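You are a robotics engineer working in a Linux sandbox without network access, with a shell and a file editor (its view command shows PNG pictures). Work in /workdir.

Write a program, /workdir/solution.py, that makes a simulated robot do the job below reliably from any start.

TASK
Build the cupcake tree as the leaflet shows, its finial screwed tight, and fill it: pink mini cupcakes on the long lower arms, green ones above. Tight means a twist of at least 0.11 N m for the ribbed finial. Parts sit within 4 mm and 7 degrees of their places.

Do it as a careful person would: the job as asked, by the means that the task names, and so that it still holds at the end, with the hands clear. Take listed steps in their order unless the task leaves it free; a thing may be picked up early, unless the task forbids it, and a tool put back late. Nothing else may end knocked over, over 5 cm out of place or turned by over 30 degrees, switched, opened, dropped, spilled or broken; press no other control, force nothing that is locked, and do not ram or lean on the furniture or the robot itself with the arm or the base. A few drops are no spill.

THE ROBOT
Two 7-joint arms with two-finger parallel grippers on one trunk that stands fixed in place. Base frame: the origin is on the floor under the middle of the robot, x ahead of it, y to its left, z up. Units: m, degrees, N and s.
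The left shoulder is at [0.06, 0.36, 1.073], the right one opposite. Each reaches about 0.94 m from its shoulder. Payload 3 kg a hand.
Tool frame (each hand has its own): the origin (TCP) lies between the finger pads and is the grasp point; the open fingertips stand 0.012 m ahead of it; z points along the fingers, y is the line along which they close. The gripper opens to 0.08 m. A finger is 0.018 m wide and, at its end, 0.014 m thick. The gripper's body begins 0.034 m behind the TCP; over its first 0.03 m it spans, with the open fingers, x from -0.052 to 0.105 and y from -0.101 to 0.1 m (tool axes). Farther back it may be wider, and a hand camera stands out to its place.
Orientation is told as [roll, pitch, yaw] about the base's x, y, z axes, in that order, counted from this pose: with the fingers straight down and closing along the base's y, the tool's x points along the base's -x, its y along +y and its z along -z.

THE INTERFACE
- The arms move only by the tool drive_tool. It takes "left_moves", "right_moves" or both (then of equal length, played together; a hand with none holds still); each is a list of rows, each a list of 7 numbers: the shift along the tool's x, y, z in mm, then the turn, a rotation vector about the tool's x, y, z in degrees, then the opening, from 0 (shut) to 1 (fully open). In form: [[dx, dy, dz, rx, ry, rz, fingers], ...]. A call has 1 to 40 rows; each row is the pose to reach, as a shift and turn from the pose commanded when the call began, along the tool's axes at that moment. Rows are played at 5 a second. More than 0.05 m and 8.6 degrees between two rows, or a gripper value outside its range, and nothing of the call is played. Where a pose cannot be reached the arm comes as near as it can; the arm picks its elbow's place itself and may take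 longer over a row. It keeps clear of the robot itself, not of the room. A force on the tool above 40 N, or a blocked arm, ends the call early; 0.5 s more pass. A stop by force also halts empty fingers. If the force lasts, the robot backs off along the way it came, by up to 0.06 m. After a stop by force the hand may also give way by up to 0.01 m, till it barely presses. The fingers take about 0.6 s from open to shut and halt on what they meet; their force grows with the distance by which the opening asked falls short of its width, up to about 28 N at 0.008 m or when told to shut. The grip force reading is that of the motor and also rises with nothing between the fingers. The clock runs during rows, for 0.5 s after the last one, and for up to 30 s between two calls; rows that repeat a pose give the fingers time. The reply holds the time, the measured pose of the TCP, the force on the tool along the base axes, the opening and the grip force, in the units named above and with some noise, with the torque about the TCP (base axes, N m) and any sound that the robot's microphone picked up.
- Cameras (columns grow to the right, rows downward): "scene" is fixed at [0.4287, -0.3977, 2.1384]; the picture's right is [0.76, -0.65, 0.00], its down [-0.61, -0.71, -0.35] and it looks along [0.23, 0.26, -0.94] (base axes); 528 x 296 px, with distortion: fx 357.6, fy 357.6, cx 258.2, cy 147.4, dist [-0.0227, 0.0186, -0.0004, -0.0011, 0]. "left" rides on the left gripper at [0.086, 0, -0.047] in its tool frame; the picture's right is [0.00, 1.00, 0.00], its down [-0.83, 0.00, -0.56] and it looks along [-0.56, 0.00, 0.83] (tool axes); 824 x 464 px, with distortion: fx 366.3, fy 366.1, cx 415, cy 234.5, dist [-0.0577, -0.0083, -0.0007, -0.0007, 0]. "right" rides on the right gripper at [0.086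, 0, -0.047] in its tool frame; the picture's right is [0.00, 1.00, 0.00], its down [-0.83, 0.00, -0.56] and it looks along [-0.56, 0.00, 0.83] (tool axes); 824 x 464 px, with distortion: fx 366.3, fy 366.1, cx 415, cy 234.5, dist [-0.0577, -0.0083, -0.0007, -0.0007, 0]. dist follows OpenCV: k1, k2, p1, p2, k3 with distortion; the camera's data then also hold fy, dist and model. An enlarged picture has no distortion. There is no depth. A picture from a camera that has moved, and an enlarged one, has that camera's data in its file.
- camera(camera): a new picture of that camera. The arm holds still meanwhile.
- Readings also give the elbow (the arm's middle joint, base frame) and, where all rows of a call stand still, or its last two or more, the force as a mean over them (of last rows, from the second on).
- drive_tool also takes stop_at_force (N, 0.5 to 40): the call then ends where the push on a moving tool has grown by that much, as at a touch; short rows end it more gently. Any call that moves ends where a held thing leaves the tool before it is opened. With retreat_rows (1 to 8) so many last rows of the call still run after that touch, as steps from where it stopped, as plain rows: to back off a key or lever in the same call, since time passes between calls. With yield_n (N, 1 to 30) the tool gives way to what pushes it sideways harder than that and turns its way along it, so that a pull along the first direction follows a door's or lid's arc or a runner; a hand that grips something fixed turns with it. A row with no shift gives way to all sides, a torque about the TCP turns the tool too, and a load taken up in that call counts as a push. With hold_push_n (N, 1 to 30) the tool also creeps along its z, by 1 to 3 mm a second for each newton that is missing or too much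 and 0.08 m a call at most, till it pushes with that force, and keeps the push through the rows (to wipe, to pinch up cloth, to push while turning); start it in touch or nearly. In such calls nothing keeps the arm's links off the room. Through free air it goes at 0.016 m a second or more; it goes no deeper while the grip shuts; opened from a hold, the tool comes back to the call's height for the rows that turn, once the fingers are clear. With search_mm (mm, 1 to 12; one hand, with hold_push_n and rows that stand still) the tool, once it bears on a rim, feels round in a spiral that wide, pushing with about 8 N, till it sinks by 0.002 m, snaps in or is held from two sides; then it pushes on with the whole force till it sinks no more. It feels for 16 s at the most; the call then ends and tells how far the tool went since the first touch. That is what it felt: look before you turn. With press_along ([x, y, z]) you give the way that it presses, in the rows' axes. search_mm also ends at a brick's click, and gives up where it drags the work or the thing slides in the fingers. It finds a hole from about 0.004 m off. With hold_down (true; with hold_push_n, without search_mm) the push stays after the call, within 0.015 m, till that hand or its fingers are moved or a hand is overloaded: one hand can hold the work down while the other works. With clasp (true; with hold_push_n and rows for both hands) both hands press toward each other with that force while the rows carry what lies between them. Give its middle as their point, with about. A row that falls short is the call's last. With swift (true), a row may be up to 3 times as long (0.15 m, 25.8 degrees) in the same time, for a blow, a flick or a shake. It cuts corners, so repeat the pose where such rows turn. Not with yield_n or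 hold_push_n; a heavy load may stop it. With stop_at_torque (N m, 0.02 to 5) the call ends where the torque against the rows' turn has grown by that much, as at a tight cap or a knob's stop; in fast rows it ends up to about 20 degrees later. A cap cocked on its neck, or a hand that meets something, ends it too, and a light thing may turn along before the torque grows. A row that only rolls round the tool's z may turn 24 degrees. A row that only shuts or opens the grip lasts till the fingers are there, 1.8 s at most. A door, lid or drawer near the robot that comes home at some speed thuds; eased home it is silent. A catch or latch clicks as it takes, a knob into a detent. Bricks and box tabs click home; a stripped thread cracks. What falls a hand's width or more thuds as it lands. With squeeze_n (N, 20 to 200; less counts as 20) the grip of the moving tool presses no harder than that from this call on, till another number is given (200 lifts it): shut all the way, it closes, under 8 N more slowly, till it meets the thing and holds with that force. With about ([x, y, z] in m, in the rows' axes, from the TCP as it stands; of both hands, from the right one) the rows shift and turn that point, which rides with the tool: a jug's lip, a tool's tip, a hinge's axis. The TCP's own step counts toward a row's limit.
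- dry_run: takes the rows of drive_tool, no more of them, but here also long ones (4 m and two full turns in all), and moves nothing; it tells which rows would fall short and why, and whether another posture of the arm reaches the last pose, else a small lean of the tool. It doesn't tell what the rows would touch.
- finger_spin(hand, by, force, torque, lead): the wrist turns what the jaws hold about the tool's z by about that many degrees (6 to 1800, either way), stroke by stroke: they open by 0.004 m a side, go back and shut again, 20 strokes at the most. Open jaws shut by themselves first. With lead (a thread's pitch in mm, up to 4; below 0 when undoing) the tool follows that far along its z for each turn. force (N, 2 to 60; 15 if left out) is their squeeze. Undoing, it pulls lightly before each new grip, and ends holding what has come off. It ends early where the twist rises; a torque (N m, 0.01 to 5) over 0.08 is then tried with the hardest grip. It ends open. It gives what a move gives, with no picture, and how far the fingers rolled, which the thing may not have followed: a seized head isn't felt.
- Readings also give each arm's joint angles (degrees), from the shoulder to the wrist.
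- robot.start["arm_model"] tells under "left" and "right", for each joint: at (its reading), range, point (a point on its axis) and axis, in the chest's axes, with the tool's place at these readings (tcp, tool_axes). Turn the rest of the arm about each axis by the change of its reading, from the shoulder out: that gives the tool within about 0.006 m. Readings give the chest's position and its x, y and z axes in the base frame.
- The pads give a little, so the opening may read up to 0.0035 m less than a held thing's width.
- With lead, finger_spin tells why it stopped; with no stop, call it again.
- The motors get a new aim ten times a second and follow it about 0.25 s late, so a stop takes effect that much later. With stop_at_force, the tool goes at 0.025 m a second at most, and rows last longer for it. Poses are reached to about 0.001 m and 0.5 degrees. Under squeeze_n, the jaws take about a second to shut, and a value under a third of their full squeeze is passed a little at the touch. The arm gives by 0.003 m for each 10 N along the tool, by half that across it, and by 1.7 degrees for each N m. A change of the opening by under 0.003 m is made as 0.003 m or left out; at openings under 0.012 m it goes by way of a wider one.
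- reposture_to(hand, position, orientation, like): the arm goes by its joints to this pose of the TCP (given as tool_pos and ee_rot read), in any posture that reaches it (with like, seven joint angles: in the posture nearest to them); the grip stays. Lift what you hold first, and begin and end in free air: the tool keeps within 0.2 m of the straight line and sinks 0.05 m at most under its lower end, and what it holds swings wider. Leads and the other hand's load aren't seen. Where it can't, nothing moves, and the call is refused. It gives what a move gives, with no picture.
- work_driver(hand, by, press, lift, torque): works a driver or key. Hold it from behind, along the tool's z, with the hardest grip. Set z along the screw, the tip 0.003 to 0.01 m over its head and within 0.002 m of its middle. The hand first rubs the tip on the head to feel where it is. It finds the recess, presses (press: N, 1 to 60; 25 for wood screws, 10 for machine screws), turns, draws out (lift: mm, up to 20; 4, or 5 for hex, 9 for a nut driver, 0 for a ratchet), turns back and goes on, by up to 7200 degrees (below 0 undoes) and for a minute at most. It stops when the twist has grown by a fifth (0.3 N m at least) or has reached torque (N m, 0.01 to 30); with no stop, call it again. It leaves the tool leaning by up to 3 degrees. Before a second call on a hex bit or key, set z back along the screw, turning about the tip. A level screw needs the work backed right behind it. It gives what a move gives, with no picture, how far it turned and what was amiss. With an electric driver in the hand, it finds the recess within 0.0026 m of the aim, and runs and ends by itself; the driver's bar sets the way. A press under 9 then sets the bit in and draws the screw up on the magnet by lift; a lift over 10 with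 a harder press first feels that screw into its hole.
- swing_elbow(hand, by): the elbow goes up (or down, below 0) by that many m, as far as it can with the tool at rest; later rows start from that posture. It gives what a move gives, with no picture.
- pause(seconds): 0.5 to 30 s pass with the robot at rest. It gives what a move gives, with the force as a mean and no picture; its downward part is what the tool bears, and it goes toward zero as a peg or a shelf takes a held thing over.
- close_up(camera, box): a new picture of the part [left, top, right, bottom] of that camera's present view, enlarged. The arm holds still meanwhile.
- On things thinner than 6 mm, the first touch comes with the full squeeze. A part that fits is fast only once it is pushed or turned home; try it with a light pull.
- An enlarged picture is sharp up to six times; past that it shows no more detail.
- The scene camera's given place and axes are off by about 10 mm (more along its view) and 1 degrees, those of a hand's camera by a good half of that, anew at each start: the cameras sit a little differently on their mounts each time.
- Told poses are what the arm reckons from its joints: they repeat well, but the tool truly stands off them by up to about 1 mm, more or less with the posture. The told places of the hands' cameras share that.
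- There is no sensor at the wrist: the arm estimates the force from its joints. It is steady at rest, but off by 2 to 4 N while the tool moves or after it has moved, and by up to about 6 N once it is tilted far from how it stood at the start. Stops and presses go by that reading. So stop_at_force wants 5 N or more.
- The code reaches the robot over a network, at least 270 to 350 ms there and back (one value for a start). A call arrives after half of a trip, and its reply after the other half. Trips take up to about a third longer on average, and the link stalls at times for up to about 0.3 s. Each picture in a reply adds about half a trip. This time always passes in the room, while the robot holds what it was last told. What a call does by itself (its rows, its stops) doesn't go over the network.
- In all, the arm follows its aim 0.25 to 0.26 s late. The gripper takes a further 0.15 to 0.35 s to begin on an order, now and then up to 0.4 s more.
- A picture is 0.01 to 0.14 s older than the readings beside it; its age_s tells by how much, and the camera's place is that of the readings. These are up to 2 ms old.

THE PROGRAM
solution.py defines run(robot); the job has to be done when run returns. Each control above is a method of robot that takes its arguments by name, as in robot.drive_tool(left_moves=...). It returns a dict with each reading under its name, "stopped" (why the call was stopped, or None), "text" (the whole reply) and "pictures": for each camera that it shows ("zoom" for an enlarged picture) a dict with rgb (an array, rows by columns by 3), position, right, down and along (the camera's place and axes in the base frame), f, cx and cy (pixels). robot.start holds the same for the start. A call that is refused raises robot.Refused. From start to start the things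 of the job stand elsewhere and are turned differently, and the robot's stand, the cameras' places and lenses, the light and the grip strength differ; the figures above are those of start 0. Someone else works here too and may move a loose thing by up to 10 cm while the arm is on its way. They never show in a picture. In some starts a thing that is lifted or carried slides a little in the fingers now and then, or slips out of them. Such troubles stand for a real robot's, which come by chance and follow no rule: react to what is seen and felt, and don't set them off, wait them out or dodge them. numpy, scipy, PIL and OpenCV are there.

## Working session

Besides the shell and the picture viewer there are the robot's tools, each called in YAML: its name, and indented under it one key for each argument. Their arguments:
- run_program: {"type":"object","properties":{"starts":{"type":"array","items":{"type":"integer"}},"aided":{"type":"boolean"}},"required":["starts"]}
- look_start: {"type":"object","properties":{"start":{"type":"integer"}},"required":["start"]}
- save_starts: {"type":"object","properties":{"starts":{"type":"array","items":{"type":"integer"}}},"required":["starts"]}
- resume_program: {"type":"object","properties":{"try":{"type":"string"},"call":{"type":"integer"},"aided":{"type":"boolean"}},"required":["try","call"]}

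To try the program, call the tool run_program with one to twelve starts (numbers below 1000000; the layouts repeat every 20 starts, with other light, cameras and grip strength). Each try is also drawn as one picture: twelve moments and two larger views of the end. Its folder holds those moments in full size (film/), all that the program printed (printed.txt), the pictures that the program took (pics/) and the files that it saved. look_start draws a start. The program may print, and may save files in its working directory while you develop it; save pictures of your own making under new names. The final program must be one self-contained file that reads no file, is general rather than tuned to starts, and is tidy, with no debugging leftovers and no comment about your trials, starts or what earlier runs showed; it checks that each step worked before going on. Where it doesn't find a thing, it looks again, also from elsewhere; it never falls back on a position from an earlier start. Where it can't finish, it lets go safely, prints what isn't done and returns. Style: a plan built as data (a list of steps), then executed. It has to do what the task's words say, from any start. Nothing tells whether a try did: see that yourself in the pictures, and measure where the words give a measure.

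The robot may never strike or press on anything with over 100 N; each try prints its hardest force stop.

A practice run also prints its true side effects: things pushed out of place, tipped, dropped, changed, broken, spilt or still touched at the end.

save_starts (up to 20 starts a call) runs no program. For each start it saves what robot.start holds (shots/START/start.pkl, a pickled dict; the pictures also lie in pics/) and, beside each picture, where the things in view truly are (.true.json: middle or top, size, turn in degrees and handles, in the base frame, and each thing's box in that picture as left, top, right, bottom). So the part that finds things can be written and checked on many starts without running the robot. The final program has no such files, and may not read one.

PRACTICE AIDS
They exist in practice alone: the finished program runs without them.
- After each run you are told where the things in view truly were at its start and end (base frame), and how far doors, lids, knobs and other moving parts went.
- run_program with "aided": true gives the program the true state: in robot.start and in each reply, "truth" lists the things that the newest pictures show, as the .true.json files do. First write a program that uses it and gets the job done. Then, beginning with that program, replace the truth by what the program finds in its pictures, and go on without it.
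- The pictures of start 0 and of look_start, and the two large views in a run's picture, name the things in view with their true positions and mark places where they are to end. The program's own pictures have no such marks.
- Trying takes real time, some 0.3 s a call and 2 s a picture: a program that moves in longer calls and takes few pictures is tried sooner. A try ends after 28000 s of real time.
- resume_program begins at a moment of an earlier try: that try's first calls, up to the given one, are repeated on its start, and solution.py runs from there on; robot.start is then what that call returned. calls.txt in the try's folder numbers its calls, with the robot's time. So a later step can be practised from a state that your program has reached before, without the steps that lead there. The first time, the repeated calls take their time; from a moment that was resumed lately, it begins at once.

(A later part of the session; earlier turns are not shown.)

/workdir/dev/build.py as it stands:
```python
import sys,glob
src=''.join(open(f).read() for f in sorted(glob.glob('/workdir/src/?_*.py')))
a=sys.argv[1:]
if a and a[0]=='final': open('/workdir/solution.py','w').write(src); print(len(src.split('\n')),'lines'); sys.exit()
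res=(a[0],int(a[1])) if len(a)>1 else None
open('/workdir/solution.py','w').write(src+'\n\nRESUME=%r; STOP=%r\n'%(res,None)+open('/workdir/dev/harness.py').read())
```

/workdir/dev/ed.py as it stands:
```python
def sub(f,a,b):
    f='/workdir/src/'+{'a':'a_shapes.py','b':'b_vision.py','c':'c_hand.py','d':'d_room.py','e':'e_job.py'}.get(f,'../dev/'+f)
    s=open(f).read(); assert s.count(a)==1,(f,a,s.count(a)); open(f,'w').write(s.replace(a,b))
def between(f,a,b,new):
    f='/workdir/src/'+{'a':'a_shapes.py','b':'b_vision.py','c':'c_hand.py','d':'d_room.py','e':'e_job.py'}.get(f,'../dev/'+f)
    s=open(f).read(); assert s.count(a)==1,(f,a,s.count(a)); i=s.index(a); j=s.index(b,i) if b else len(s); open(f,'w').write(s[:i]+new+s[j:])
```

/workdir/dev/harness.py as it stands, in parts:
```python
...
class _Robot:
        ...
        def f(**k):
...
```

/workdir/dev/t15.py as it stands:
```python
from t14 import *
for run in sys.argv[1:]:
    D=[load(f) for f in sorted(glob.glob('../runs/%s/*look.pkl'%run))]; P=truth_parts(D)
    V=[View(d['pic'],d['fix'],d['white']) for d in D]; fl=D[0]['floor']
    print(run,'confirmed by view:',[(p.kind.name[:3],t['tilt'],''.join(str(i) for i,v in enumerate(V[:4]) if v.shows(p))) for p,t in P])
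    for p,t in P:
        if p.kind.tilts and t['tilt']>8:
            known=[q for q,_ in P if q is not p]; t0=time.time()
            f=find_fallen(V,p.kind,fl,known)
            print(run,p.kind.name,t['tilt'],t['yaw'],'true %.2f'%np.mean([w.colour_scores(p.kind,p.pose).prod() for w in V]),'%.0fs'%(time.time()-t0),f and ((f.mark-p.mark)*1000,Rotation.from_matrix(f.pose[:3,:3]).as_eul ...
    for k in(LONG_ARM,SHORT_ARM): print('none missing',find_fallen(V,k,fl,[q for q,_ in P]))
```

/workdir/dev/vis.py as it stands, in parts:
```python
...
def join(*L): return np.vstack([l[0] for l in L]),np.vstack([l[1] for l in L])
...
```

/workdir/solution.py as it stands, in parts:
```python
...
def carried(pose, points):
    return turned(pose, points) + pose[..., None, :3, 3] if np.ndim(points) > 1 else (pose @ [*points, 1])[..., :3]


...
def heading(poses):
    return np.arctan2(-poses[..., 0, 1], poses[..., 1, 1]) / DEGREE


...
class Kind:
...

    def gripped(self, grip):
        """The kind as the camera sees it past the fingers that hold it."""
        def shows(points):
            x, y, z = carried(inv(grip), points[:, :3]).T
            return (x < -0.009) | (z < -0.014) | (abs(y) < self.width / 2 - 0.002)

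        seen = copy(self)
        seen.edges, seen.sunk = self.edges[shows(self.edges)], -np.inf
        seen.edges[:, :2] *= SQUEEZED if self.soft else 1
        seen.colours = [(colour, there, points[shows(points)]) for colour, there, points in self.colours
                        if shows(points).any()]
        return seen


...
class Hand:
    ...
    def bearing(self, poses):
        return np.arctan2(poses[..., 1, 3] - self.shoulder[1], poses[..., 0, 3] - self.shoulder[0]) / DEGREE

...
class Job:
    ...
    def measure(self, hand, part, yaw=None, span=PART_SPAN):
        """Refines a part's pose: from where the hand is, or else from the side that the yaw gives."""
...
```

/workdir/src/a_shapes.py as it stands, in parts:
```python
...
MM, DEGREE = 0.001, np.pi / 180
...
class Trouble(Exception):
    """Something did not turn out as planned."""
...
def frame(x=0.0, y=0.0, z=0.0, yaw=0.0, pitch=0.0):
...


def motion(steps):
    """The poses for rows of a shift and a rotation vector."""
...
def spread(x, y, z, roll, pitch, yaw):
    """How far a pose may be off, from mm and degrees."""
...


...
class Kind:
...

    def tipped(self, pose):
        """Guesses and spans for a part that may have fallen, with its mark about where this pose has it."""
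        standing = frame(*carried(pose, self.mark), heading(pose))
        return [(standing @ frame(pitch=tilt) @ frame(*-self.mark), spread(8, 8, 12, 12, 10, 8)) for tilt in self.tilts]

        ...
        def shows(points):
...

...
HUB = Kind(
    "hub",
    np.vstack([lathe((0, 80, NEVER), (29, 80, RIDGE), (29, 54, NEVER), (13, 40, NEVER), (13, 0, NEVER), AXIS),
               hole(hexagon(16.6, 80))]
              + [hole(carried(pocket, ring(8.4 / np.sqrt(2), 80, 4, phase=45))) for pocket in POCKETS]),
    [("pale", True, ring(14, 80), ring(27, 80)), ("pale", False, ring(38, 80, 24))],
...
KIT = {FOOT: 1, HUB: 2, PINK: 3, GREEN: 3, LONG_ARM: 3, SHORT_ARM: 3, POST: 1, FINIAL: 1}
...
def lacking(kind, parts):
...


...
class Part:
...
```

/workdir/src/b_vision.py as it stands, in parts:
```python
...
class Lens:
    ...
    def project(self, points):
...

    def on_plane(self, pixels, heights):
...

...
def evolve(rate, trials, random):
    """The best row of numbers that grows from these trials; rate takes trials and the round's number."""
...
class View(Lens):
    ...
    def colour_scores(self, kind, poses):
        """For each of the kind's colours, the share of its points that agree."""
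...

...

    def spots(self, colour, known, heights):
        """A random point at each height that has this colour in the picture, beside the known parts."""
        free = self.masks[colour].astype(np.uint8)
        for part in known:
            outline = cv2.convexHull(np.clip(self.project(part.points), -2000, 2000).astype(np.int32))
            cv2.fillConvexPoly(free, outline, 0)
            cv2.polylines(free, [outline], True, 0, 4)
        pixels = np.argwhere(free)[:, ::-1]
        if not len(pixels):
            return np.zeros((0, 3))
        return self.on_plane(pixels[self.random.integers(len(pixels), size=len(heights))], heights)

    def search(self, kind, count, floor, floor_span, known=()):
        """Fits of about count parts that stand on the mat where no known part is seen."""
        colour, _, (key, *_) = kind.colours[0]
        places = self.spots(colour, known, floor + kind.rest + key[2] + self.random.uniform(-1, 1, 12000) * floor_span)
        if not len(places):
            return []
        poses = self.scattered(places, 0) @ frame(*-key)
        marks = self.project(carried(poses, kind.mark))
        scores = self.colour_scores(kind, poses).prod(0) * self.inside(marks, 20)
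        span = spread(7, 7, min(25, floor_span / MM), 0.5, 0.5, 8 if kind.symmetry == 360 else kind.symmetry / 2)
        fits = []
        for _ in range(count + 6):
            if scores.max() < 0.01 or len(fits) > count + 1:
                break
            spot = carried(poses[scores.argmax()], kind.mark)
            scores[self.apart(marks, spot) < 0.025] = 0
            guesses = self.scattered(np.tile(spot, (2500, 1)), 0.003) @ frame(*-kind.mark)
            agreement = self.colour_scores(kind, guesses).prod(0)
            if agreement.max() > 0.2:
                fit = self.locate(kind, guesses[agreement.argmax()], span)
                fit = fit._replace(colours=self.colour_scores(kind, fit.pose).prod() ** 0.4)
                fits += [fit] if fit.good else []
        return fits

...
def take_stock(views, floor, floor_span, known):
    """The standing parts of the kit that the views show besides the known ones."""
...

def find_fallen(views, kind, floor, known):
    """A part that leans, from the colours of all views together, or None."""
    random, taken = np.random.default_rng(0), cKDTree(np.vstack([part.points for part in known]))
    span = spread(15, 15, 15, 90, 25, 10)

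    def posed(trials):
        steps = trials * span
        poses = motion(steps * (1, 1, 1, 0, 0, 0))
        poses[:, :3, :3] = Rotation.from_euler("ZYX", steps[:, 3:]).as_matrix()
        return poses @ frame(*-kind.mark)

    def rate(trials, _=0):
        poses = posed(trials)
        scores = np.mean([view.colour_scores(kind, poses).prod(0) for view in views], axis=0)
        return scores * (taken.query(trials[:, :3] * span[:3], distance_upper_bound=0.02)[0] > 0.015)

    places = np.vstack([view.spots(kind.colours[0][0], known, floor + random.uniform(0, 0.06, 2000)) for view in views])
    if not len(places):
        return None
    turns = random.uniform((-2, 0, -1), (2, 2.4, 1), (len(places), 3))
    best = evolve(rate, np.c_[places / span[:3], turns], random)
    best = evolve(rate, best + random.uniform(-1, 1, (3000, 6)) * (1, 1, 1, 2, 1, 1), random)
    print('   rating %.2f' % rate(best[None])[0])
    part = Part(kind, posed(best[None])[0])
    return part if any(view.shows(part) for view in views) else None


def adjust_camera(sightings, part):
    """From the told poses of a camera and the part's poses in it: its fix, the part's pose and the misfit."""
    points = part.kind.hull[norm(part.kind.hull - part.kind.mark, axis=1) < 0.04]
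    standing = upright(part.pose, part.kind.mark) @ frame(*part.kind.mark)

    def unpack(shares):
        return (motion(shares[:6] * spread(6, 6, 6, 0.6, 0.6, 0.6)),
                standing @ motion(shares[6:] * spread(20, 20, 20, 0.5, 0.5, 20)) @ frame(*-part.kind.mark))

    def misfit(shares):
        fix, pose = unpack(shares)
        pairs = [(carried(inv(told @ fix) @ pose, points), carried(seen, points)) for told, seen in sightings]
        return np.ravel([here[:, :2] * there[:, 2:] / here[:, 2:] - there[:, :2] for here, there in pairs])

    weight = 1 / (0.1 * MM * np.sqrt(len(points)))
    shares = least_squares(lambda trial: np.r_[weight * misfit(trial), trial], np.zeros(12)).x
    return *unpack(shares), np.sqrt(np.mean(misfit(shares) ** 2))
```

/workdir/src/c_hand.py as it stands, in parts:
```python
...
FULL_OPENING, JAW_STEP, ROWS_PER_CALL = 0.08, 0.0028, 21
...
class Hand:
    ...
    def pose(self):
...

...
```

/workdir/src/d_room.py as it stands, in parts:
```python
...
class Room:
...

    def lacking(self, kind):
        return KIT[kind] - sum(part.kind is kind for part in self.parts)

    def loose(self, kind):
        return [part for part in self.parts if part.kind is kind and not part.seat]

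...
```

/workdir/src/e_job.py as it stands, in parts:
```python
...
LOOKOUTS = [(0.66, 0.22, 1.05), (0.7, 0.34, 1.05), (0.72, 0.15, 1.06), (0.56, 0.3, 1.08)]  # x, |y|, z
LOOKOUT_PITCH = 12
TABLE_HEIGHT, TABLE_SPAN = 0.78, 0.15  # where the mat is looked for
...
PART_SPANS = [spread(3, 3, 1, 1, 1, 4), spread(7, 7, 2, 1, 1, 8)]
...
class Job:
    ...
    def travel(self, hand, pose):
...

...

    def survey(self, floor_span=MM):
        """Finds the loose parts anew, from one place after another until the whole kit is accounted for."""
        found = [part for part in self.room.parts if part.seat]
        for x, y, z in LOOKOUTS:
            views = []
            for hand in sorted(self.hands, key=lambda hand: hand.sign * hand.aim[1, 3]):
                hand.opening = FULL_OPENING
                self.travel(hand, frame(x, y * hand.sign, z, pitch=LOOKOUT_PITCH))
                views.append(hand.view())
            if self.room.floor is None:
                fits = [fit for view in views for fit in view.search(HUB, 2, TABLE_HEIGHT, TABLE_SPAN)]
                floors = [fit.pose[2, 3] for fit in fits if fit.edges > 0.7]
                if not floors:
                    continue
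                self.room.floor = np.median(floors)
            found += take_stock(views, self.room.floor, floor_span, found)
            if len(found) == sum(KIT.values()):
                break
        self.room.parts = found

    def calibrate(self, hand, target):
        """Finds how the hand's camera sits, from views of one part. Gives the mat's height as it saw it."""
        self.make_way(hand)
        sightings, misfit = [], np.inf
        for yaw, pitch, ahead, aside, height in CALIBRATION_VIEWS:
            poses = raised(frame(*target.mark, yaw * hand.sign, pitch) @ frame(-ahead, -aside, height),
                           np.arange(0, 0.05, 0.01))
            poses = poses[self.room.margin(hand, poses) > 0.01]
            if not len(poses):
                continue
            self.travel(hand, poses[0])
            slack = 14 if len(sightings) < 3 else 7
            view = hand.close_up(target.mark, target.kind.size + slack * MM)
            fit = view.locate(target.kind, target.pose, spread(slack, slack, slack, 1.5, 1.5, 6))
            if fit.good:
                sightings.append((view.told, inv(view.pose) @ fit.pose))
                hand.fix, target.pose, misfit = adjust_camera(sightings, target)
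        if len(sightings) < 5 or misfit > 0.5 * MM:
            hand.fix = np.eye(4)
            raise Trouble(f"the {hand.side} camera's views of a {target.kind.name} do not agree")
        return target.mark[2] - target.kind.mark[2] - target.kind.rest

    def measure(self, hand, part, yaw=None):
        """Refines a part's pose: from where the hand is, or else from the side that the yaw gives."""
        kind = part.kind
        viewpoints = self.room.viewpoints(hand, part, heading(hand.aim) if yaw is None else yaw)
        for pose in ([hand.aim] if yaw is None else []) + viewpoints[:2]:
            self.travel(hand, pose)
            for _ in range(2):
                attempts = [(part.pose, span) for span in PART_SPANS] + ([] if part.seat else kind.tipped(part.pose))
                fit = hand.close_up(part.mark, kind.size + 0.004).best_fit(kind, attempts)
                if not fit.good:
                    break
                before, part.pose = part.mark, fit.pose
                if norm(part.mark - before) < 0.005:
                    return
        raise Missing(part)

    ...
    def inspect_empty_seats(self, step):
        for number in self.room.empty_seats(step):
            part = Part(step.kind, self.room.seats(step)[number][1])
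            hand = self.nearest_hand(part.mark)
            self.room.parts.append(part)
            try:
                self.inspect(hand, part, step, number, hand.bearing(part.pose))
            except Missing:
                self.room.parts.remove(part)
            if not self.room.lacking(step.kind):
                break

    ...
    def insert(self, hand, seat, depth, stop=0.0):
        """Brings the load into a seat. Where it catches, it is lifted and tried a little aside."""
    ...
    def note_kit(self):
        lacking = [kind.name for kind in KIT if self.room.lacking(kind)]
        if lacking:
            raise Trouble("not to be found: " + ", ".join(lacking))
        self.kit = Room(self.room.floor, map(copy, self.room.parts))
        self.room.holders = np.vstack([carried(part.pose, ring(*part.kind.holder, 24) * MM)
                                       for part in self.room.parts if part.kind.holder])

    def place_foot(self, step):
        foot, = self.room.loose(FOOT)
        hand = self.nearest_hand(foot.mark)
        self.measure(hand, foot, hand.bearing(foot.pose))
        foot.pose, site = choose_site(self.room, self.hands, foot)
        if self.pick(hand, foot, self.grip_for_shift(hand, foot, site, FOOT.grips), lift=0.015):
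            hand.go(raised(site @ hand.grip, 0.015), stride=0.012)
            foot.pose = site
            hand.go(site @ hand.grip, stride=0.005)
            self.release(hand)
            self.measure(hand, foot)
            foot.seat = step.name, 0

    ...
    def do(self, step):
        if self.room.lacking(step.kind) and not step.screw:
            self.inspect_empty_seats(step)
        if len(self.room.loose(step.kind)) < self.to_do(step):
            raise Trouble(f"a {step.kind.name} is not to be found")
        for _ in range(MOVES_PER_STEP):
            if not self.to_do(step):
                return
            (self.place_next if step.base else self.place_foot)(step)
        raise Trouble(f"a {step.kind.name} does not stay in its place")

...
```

```bash
cd /workdir/dev; cat > /tmp/e1.py <<'E'
import sys; sys.path.insert(0,'/workdir/dev')
from ed import *
between('b','''    def spots(self''','''        if not len(places):
            return []''','''    def without(self, parts):
        """The view with the colours of these parts blotted out."""
        blots = np.zeros(self.image.shape[:2], np.uint8)
        for part in parts:
            outline = cv2.convexHull(np.clip(self.project(part.points), -2000, 2000).astype(np.int32))
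            cv2.polylines(cv2.fillConvexPoly(blots, outline, 1), [outline], True, 1, 4)
        view = copy(self)
        view.masks = {colour: mask & (blots == 0) for colour, mask in self.masks.items()}
        return view

    def spots(self, colour, heights):
        """A random point at each height that has this colour in the picture."""
        pixels = np.argwhere(self.masks[colour])[:, ::-1]
        if not len(pixels):
            return np.zeros((0, 3))
        return self.on_plane(pixels[self.random.integers(len(pixels), size=len(heights))], heights)

    def search(self, kind, count, floor, floor_span, known=()):
        """Fits of about count parts that stand on the mat where no known part is seen."""
        colour, _, (key, *_) = kind.colours[0]
        heights = floor + kind.rest + key[2] + self.random.uniform(-floor_span, floor_span, 12000)
        places = self.without(known).spots(colour, heights)
''')
between('b','def find_fallen(','def adjust_camera','''def find_fallen(views, kind, floor, known):
    """The part of this kind that lies askew, if the colours of all the views together show one."""
    views, random = [view.without(known) for view in views], np.random.default_rng(0)
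    span = spread(15, 15, 15, 10, 25, 90)

    def posed(trials):
        steps = trials * span
        poses = motion(steps * (1, 1, 1, 0, 0, 0))
        poses[:, :3, :3] = Rotation.from_euler("xyz", steps[:, 3:]).as_matrix()
        return poses @ frame(*-kind.mark)

    def rate(trials, _=0):
        poses = posed(trials)
        return np.mean([view.colour_scores(kind, poses).prod(0) for view in views], axis=0)

    places = np.vstack([view.spots(kind.colours[0][0], floor + random.uniform(0, 0.06, 2000)) for view in views])
    if not len(places):
        return []
    best = evolve(rate, np.c_[places / span[:3], random.uniform((-1, 0, -2), (1, 2.4, 2), (len(places), 3))], random)
    best = evolve(rate, best + random.uniform(-1, 1, (3000, 6)) * (1, 1, 1, 1, 1, 2), random)[None]
    print('   rating %.2f' % rate(best)[0])
    return [Part(kind, pose) for pose in posed(best)[rate(best) > 0.2]]


''')
sub('t15.py',"f and ((f.mark-p.mark)*1000,Rotation.from_matrix(f.pose[:3,:3]).as_euler('ZYX',True)))","[((f.mark-p.mark)*1000,Rotation.from_matrix(f.pose[:3,:3]).as_euler('ZYX',True)) for f in f])")
sub('t15.py',"print('none missing',find_fallen(V,k,fl,[q for q,_ in P]))","print('none missing',len(find_fallen(V,k,fl,[q for q,_ in P])))")
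sub('t15.py',"    print(run,'confirmed by","    if 0: print(run,'confirmed by")
E
python3 /tmp/e1.py; python3 t15.py 021_start1 021_start2 021_start3 021_start4 2>&1 | cut -c1-200 | head -70
```

```text
   rating 0.66
021_start1 long arm 10 0.0 true 0.51 1s [(array([-2.63, -0.23, -2.07]), array([2.15, 9.43, 1.42]))]
   rating 0.53
021_start1 short arm 10 0.0 true 0.46 1s [(array([ 2.3 , -1.5 , -6.67]), array([3.76, 5.24, 7.76]))]
   rating 0.82
021_start1 short arm 18 0.0 true 0.53 1s [(array([-2.62, -3.48, -2.52]), array([ 1.12, 19.1 ,  5.08]))]
   rating 0.07
none missing 0
   rating 0.07
none missing 0
   rating 0.52
021_start2 long arm 9 0.0 true 0.51 1s [(array([-0.44,  1.49, -3.77]), array([1.45, 7.79, 6.67]))]
   rating 0.84
021_start2 long arm 9 0.0 true 0.78 1s [(array([-0.96, -1.81, -2.52]), array([-1.39,  8.71, -0.35]))]
   rating 0.08
none missing 0
   rating 0.08
none missing 0
   rating 0.66
021_start3 long arm 9 0.0 true 0.61 1s [(array([ 1.79,  1.71, -4.14]), array([1.28, 8.9 , 1.37]))]
   rating 0.78
021_start3 long arm 15 1.0 true 0.75 1s [(array([ 0.03,  0.49, -4.01]), array([ 0.55, 14.29,  2.65]))]
   rating 0.54
021_start3 short arm 50 -7.0 true 0.34 1s [(array([-2.64,  9.38,  5.2 ]), array([10.64, 43.63, 12.53]))]
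   rating 0.18
none missing 0
   rating 0.30
none missing 1
   rating 0.52
021_start4 long arm 9 0.0 true 0.51 1s [(array([-0.9 , -1.38, -0.08]), array([ 2.83,  5.18, 16.44]))]
   rating 0.84
021_start4 long arm 9 0.0 true 0.82 1s [(array([-0.96,  2.13,  0.89]), array([2.23, 7.4 , 7.25]))]
   rating 0.07
none missing 0
   rating 0.09
none missing 0
```

```bash
cd /workdir/dev; cat > /tmp/e1.py <<'E'
import sys; sys.path.insert(0,'/workdir/dev')
from ed import *
sub('b','''        return np.mean([view.colour_scores(kind, poses).prod(0) for view in views], axis=0)
''','''        return np.mean([view.colour_scores(kind, poses).prod(0) for view in views], 0) / (1 + 0.1 * trials[:, 3] ** 2)
''')
sub('b','''    print('   rating %.2f' % rate(best)[0])
''','')
sub('b','rate(best) > 0.2]','rate(best) > 0.25]')
between('e','    def survey(self','    def calibrate(','''    def survey(self, floor_span=MM):
        """Finds the loose parts anew, from one place after another until the whole kit is accounted for."""
        found, views = [part for part in self.room.parts if part.seat], []
        for x, y, z in LOOKOUTS:
            for hand in sorted(self.hands, key=lambda hand: hand.sign * hand.aim[1, 3]):
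                hand.opening = FULL_OPENING
                self.travel(hand, frame(x, y * hand.sign, z, pitch=LOOKOUT_PITCH))
                views.append(hand.view())
            if self.room.floor is None:
                fits = [fit for view in views[-2:] for fit in view.search(HUB, 2, TABLE_HEIGHT, TABLE_SPAN)]
                floors = [fit.pose[2, 3] for fit in fits if fit.edges > 0.7]
                if not floors:
                    continue
                self.room.floor = np.median(floors)
            if self.kit:
                found += [part for part in self.room.parts
                          if part not in found and any(view.shows(part) for view in views[-2:])]
            found += take_stock(views[-2:], self.room.floor, floor_span, found)
            if len(found) == sum(KIT.values()):
                break
        for kind in KIT:
            if self.kit and kind.tilts and lacking(kind, found):
                found += find_fallen(views, kind, self.room.floor, found)
        self.room.parts = found

''')
between('d','    def lacking(self','    def loose(','')
sub('e','if not self.room.lacking(step.kind):','if not lacking(step.kind, self.room.parts):')
sub('e','if self.room.lacking(step.kind) and not','if lacking(step.kind, self.room.parts) and not')
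sub('e','''        lacking = [kind.name for kind in KIT if self.room.lacking(kind)]
        if lacking:
            raise Trouble("not to be found: " + ", ".join(lacking))''','''        unseen = [kind.name for kind in KIT if lacking(kind, self.room.parts)]
        if unseen:
            raise Trouble("not to be found: " + ", ".join(unseen))''')
E
python3 /tmp/e1.py; python3 t15.py 021_start1 021_start3 021_start4 2>&1 | cut -c1-200 | head -70; ls ../runs/020_start11 | head -20; ls ../runs/020_start11/pics | head -12; grep -n "survey" ../runs/020_start11/log.txt | cut -c1-700
```

```text
021_start1 long arm 10 0.0 true 0.51 1s [(array([-1.42, -0.12, -2.2 ]), array([ 0.5 ,  9.72, -0.49]))]
021_start1 short arm 10 0.0 true 0.46 1s [(array([ 0.79, -2.66, -5.36]), array([-0.13,  5.09, -0.41]))]
021_start1 short arm 18 0.0 true 0.53 1s [(array([-1.22, -4.52, -5.12]), array([-2.52, 20.45,  0.25]))]
none missing 0
none missing 0
021_start3 long arm 9 0.0 true 0.61 1s [(array([ 2.14,  2.37, -3.18]), array([2.4 , 7.64, 1.22]))]
021_start3 long arm 15 1.0 true 0.75 1s [(array([ 2.28,  0.55, -2.77]), array([ 0.77, 12.69,  0.33]))]
021_start3 short arm 50 -7.0 true 0.34 1s [(array([-3.87, 11.81,  3.36]), array([11.34, 44.97,  4.59]))]
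none missing 0
none missing 1
021_start4 long arm 9 0.0 true 0.51 1s [(array([-1.62, -1.36,  2.01]), array([ 0.01,  6.61, -0.04]))]
021_start4 long arm 9 0.0 true 0.82 1s [(array([-1.33,  0.48, -1.05]), array([-0.1 ,  7.97,  0.4 ]))]
none missing 0
none missing 0
007_long.jpg
007_long.pkl
009_long.jpg
009_long.pkl
011_long.jpg
011_long.pkl
013_long.jpg
013_long.pkl
015_long.jpg
015_long.pkl
017_long.jpg
017_long.pkl
019_long.jpg
019_long.pkl
023_hub.jpg
023_hub.pkl
025_hub.jpg
025_hub.pkl
027_hub.jpg
027_hub.pkl
000_left.json
000_left.png
000_right.json
000_right.png
000_scene.json
000_scene.png
002_left.json
002_left.png
004_right.json
004_right.png
008_zoom.json
008_zoom.png
1:  survey floor 0.7527 17 [('hub', 650, -191, 752, 30), ('hub', 738, -190, 751, -90), ('sho', 650, 264, 791, 0), ('pin', 652, -274, 746, -7), ('gre', 720, -414, 769, 21), ('lon', 649, 208, 791, 1), ('pin', 650, -417, 764, 110), ('sho', 651, 45, 791, 0), ('pin', 653, -352, 747, 61), ('lon', 649, 318, 792, 0), ('foo', 785, -54, 758, 179), ('sho', 653, 151, 784, 3), ('gre', 725, -347, 756, 176), ('gre', 727, -274, 753, 157), ('fin', 800, -312, 745, -106), ('lon', 648, 107, 779, 0), ('pos', 852, -210, 753, 91)]
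32:  survey floor 0.7505 17 [('hub', 653, -190, 751, -90), ('hub', 741, -190, 750, -90), ('sho', 656, 267, 780, 0), ('pin', 654, -272, 750, 136), ('sho', 656, 157, 781, 2), ('lon', 655, 212, 780, 0), ('sho', 656, 50, 780, -1), ('foo', 792, -50, 751, -144), ('pin', 655, -420, 752, -16), ('lon', 656, 321, 781, 0), ('gre', 729, -421, 751, -65), ('gre', 731, -273, 750, -102), ('pin', 656, -349, 750, 35), ('lon', 652, 104, 781, 1), ('gre', 730, -346, 750, 152), ('fin', 798, -309, 751, -161), ('pos', 853, -209, 754, 152)]
```

```bash
cd /workdir; grep -n "def measure" -A22 old/src_020/e_job.py | head -40; grep -n "def place_foot" -A12 old/src_020/e_job.py; grep -h -A2 "== foot" runs/020_start*/log.txt | grep -v "==" | grep "foot e" | head -12
```

```text
77:    def measure(self, hand, part, yaw=None, span=PART_SPAN):
78-        """Refines a part's pose: from where the hand is, or else from the side that the yaw gives."""
79-        viewpoints = self.room.viewpoints(hand, part, heading(hand.aim) if yaw is None else yaw)
80-        for pose in ([hand.aim] if yaw is None else []) + viewpoints[:2]:
81-            self.travel(hand, pose)
82-            for _ in range(2):
83-                fit = hand.close_up(part.mark, part.kind.size + span[0] / 2).locate(part.kind, part.pose, span)
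84-                if not fit.good:
85-                    break
86-                before, part.pose = part.mark, fit.pose
87-                if norm(part.mark - before) < 0.7 * span[0]:
88-                    return
89-        raise Missing(part)
90-
91-    def check(self, hand, part):
92-        """Makes sure, from where the hand is, that a part has not been moved."""
93-        fit = hand.view().locate(part.kind, part.pose, TREE_SPAN)
94-        if not fit.good or norm(carried(fit.pose, part.kind.mark) - part.mark) > 0.006:
95-            raise Missing(part)
96-
97:    def measure_grip(self, hand):
98-        """Finds how the load sits between the jaws."""
99-        kind = hand.load.kind
100-        edges = kind.edges.copy()
101-        edges[:, :2] *= SQUEEZED if kind.soft else 1
102-        for span in GRIP_SPANS:
103-            view = hand.close_up(carried(hand.pose @ inv(hand.grip), kind.mark), kind.size + span[2])
104-            pose = view.told @ inv(CAMERA)
105-            fit = view.locate(kind, pose @ inv(hand.grip), span, pivot=pose, edges=edges)
106-            if fit.good:
107-                hand.grip = inv(fit.pose) @ pose
108-                return
109-        raise Trouble(f"the {kind.name} does not sit in the {hand.side} hand as it should")
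110-
111-    def still_holds(self, hand):
112-        kind = hand.load.kind
113-        if not kind.soft:
114-            return hand.width > kind.width / 2
115-        return hand.view().colour_scores(kind, hand.pose @ inv(hand.grip))[0] > 0.4
116-
190:    def place_foot(self, step):
191-        foot, = self.room.loose(FOOT)
192-        hand = min(self.hands, key=lambda hand: norm(hand.shoulder - foot.mark))
193-        self.make_way(hand)
194-        self.measure(hand, foot, hand.bearing(foot.pose), spread(7, 7, 1, 0.3, 0.3, 30))
195-        foot.pose, site = choose_site(self.room, self.hands, foot)
196-        hand.opening = FOOT.opening
197-        margins = np.min([self.room.margin(hand, raised(pose @ FOOT.grips, height))
198-                          for pose in (foot.pose, site) for height in (0, FOOT.hover)], axis=0)
199-        grip = FOOT.grips[np.argmax(np.minimum(margins, 0.03) - 2e-5 * abs(heading(site @ FOOT.grips) - hand.bearing(site)))]
200-        self.pick(hand, foot, grip, lift=0.015)
201-        hand.go(raised(site @ hand.grip, 0.015), stride=0.012)
202-        hand.go(site @ hand.grip, stride=0.005)
  #43 foot e0.67 c1.00 moved [-1.7  0.8 -1.7 -0.1 -0.1 23.5] err [-0.91  0.17 -1.16] yaw -0.4 (true tilt 0) 
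  #43 foot e0.72 c1.00 moved [-0.5 -0.7  0.  -0.2 -0.3 30.4] err [ 0.73  0.22 -0.26] yaw -0.5 (true tilt 0) 
  #47 foot e0.79 c1.00 moved [-0.1 -0.1  0.2  0.5 -0.   4.6] err [-0.12 -0.53  0.08] yaw 0.0 (true tilt 0) 
  #41 foot e0.70 c1.00 moved [ -2.3  -0.7  -0.3  -0.   -0.1 -15.2] err [0.13 0.01 0.21] yaw 0.2 (true tilt 0) 
  #41 foot e0.64 c1.00 moved [ -1.3  -1.4  -0.8   0.1  -0.2 -15.8] err [-1.03  0.62 -0.18] yaw 0.2 (true tilt 0) 
  #43 foot e0.70 c1.00 moved [-0.3 -1.1 -0.3  0.2  0.3 10. ] err [ 1.2   0.85 -1.06] yaw -0.0 (true tilt 0) 
  #43 foot e0.74 c1.00 moved [ -2.2  -0.7  -0.5   0.   -0.4 -20.7] err [-0.48 -0.38 -0.02] yaw 0.5 (true tilt 0) 
  #43 foot e0.66 c1.00 moved [ 1.4  0.2 -0.5  0.   0.  24.7] err [ 0.3  -0.99 -0.37] yaw -0.2 (true tilt 0) 
  #41 foot e0.67 c1.00 moved [ 1.8  0.2 -0.1  0.1  0.1 27.1] err [0.26 0.59 0.76] yaw -0.1 (true tilt 0) 
  #43 foot e0.65 c1.00 moved [ 1.2 -0.5  0.   0.2 -0.2  2. ] err [-0.33 -1.04  0.85] yaw 0.0 (true tilt 0) 
```

```bash
cd /workdir/dev; cat > /tmp/e1.py <<'E'
import sys; sys.path.insert(0,'/workdir/dev')
from ed import *
between('a','    def tipped(self','    def gripped(','''    def upsets(self, pose):
        """Guesses and spans for a part that may have turned or tipped, with its mark about where this pose has it."""
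        if not self.tilts:
            return [(pose, spread(7, 7, 1, 0.3, 0.3, self.symmetry / 2))]
        standing = frame(*carried(pose, self.mark), heading(pose))
        return [(standing @ frame(pitch=tilt) @ frame(*-self.mark), spread(8, 8, 12, 12, 10, 8)) for tilt in self.tilts]

''')
sub('e','def measure(self, hand, part, yaw=None):','def measure(self, hand, part, yaw=None, spans=PART_SPANS):')
sub('e','[(part.pose, span) for span in PART_SPANS] + ([] if part.seat else kind.tipped(part.pose))','[(part.pose, span) for span in spans] + ([] if part.seat else kind.upsets(part.pose))')
sub('e','self.measure(hand, foot, hand.bearing(foot.pose))','self.measure(hand, foot, hand.bearing(foot.pose), spans=())')
E
python3 /tmp/e1.py; cd ..; python3 dev/build.py; python3 -c "
import ast;ast.parse(open('solution.py').read())"; python3 -m pyflakes solution.py 2>/dev/null | head
```

```text
(no output)
```

run_program:
  starts: [17,18]
  aided: true

```text
start 17: the program ran to its end; ended at 537 s after 271 calls; force stops 0; side effects: none; picture: runs/022_start17/film.png
truly, at the start (base frame, m): cupcake tree foot middle [0.795, -0.05, 0.77], turned -60.0 degrees; six-sided post middle [0.855, -0.21, 0.858], turned -90.0 degrees; arm hub middle [0.655, -0.19, 0.79], turned -90.0 degrees; long cup arm middle [0.71, 0.322, 0.778], turned 0.0 degrees; pink mini cupcake middle [0.655, -0.272, 0.774], turned -90.0 degrees; long cup arm middle [0.71, 0.214, 0.778], turned 0.0 degrees; pink mini cupcake middle [0.655, -0.347, 0.774], turned -90.0 degrees; long cup arm middle [0.71, 0.106, 0.778], turned 0.0 degrees; pink mini cupcake middle [0.655, -0.422, 0.774], turned -90.0 degrees; arm hub middle [0.743, -0.19, 0.79], turned -90.0 degrees;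 short cup arm middle [0.69, 0.268, 0.778], turned 0.0 degrees; green mini cupcake middle [0.73, -0.272, 0.774], turned -90.0 degrees; short cup arm middle [0.69, 0.16, 0.778], turned 0.0 degrees; green mini cupcake middle [0.73, -0.347, 0.774], turned -90.0 degrees; short cup arm middle [0.69, 0.052, 0.778], turned 0.0 degrees; green mini cupcake middle [0.73, -0.422, 0.774], turned -90.0 degrees
truly, at the end (base frame, m): cupcake tree foot middle [0.752, -0.061, 0.77], turned -40.0 degrees; six-sided post middle [0.752, -0.061, 0.866], turned -100.0 degrees; arm hub middle [0.752, -0.061, 0.836], turned -40.0 degrees; long cup arm middle [0.766, 0.014, 0.873], turned 80.0 degrees; pink mini cupcake middle [0.655, -0.272, 0.774], turned -90.0 degrees; long cup arm middle [0.681, -0.086, 0.873], turned -160.0 degrees; pink mini cupcake middle [0.655, -0.347, 0.774], turned -90.0 degrees; long cup arm middle [0.81, -0.11, 0.873], turned -40.0 degrees; pink mini cupcake middle [0.655, -0.422, 0.774], turned -90.0 degrees; arm hub middle [0.752, -0.061, 0.916], turned -100.0 degrees; short cup arm middle [0.673, 0.266, 0.777], turned 3.0 degrees; green mini cupcake middle [0.73, -0.272, 0.774], turned -90.0 degrees; short cup arm middle [0.69, 0.16, 0.778], turned 0.0 degrees; green mini cupcake middle [0.73, -0.347, 0.774], turned -90.0 degrees; short cup arm middle [0.805, -0.042, 0.954], turned 20.0 degrees; green mini cupcake middle [0.73, -0.422, 0.774], turned -90.0 degrees
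Setback: the left hand did not get where it should: stopped in row 6 (left hand): the held thing left the tool; the commanded pose is now the measured one
Setback: the left hand did not get where it should: out of reach
Setback: the left hand did not get where it should: out of reach
Setback: a short arm is not to be found
Setback: a short arm is not to be found
Not done: short arms, finial, pink cupcakes, green cupcakes
calls 271 time 536.9 cpu 75 wall 819

start 18: the program ran to its end; ended at 797 s after 393 calls; force stops 0; side effects: none; picture: runs/022_start18/film.png
truly, at the start (base frame, m): cupcake tree foot middle [0.795, -0.05, 0.77], turned -60.0 degrees; six-sided post middle [0.855, -0.21, 0.858], turned -90.0 degrees; arm hub middle [0.655, -0.19, 0.79], turned -90.0 degrees; long cup arm middle [0.71, 0.322, 0.778], turned 0.0 degrees; pink mini cupcake middle [0.655, -0.272, 0.774], turned -90.0 degrees; long cup arm middle [0.71, 0.214, 0.778], turned 0.0 degrees; pink mini cupcake middle [0.655, -0.347, 0.774], turned -90.0 degrees; long cup arm middle [0.71, 0.106, 0.778], turned 0.0 degrees; pink mini cupcake middle [0.655, -0.422, 0.774], turned -90.0 degrees; arm hub middle [0.743, -0.19, 0.79], turned -90.0 degrees; short cup arm middle [0.69, 0.268, 0.778], turned 0.0 degrees; green mini cupcake middle [0.73, -0.272, 0.774], turned -90.0 degrees; short cup arm middle [0.69, 0.16, 0.778], turned 0.0 degrees; green mini cupcake middle [0.73, -0.347, 0.774], turned -90.0 degrees; short cup arm middle [0.69, 0.052, 0.778], turned 0.0 degrees; green mini cupcake middle [0.73, -0.422, 0.774], turned -90.0 degrees
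truly, at the end (base frame, m): cupcake tree foot middle [0.751, -0.063, 0.77], turned -40.0 degrees; six-sided post middle [0.751, -0.063, 0.866], turned -100.0 degrees; arm hub middle [0.751, -0.063, 0.836], turned -40.0 degrees; long cup arm middle [0.68, -0.089, 0.873], turned -160.0 degrees; pink mini cupcake middle [0.655, -0.272, 0.774], turned -90.0 degrees; long cup arm middle [0.764, 0.012, 0.873], turned 80.0 degrees; pink mini cupcake middle [0.655, -0.347, 0.774], turned -90.0 degrees; long cup arm middle [0.81, -0.111, 0.873], turned -40.0 degrees; pink mini cupcake middle [0.655, -0.422, 0.774], turned -90.0 degrees; arm hub middle [0.751, -0.063, 0.916], turned -99.0 degrees; short cup arm middle [0.708, -0.028, 0.954], turned 141.0 degrees; green mini cupcake middle [0.73, -0.272, 0.774], turned -90.0 degrees; short cup arm middle [0.743, -0.118, 0.954], turned -99.0 degrees; green mini cupcake middle [0.73, -0.347, 0.774], turned -90.0 degrees; short cup arm middle [0.804, -0.043, 0.954], turned 21.0 degrees; green mini cupcake middle [0.73, -0.422, 0.774], turned -90.0 degrees
Setback: the left hand did not get where it should: stopped in row 4 (left hand): the held thing left the tool; the commanded pose is now the measured one
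Setback: no hand has room to place a short arm
Setback: no hand has room to place a short arm
Setback: the short arm does not sit in the left hand as it should
Setback: the left hand did not get hold of the short arm
Setback: the short arm does not sit in the right hand as it should
Setback: the short arm does not sit in the right hand as it should
Setback: the right hand did not get where it should: out of reach
Setback: no hand has room to place a short arm
Setback: no hand has room to place a short arm
Not done: short arms, finial, pink cupcakes, green cupcakes
calls 393 time 797.0 cpu 104 wall 1246
```

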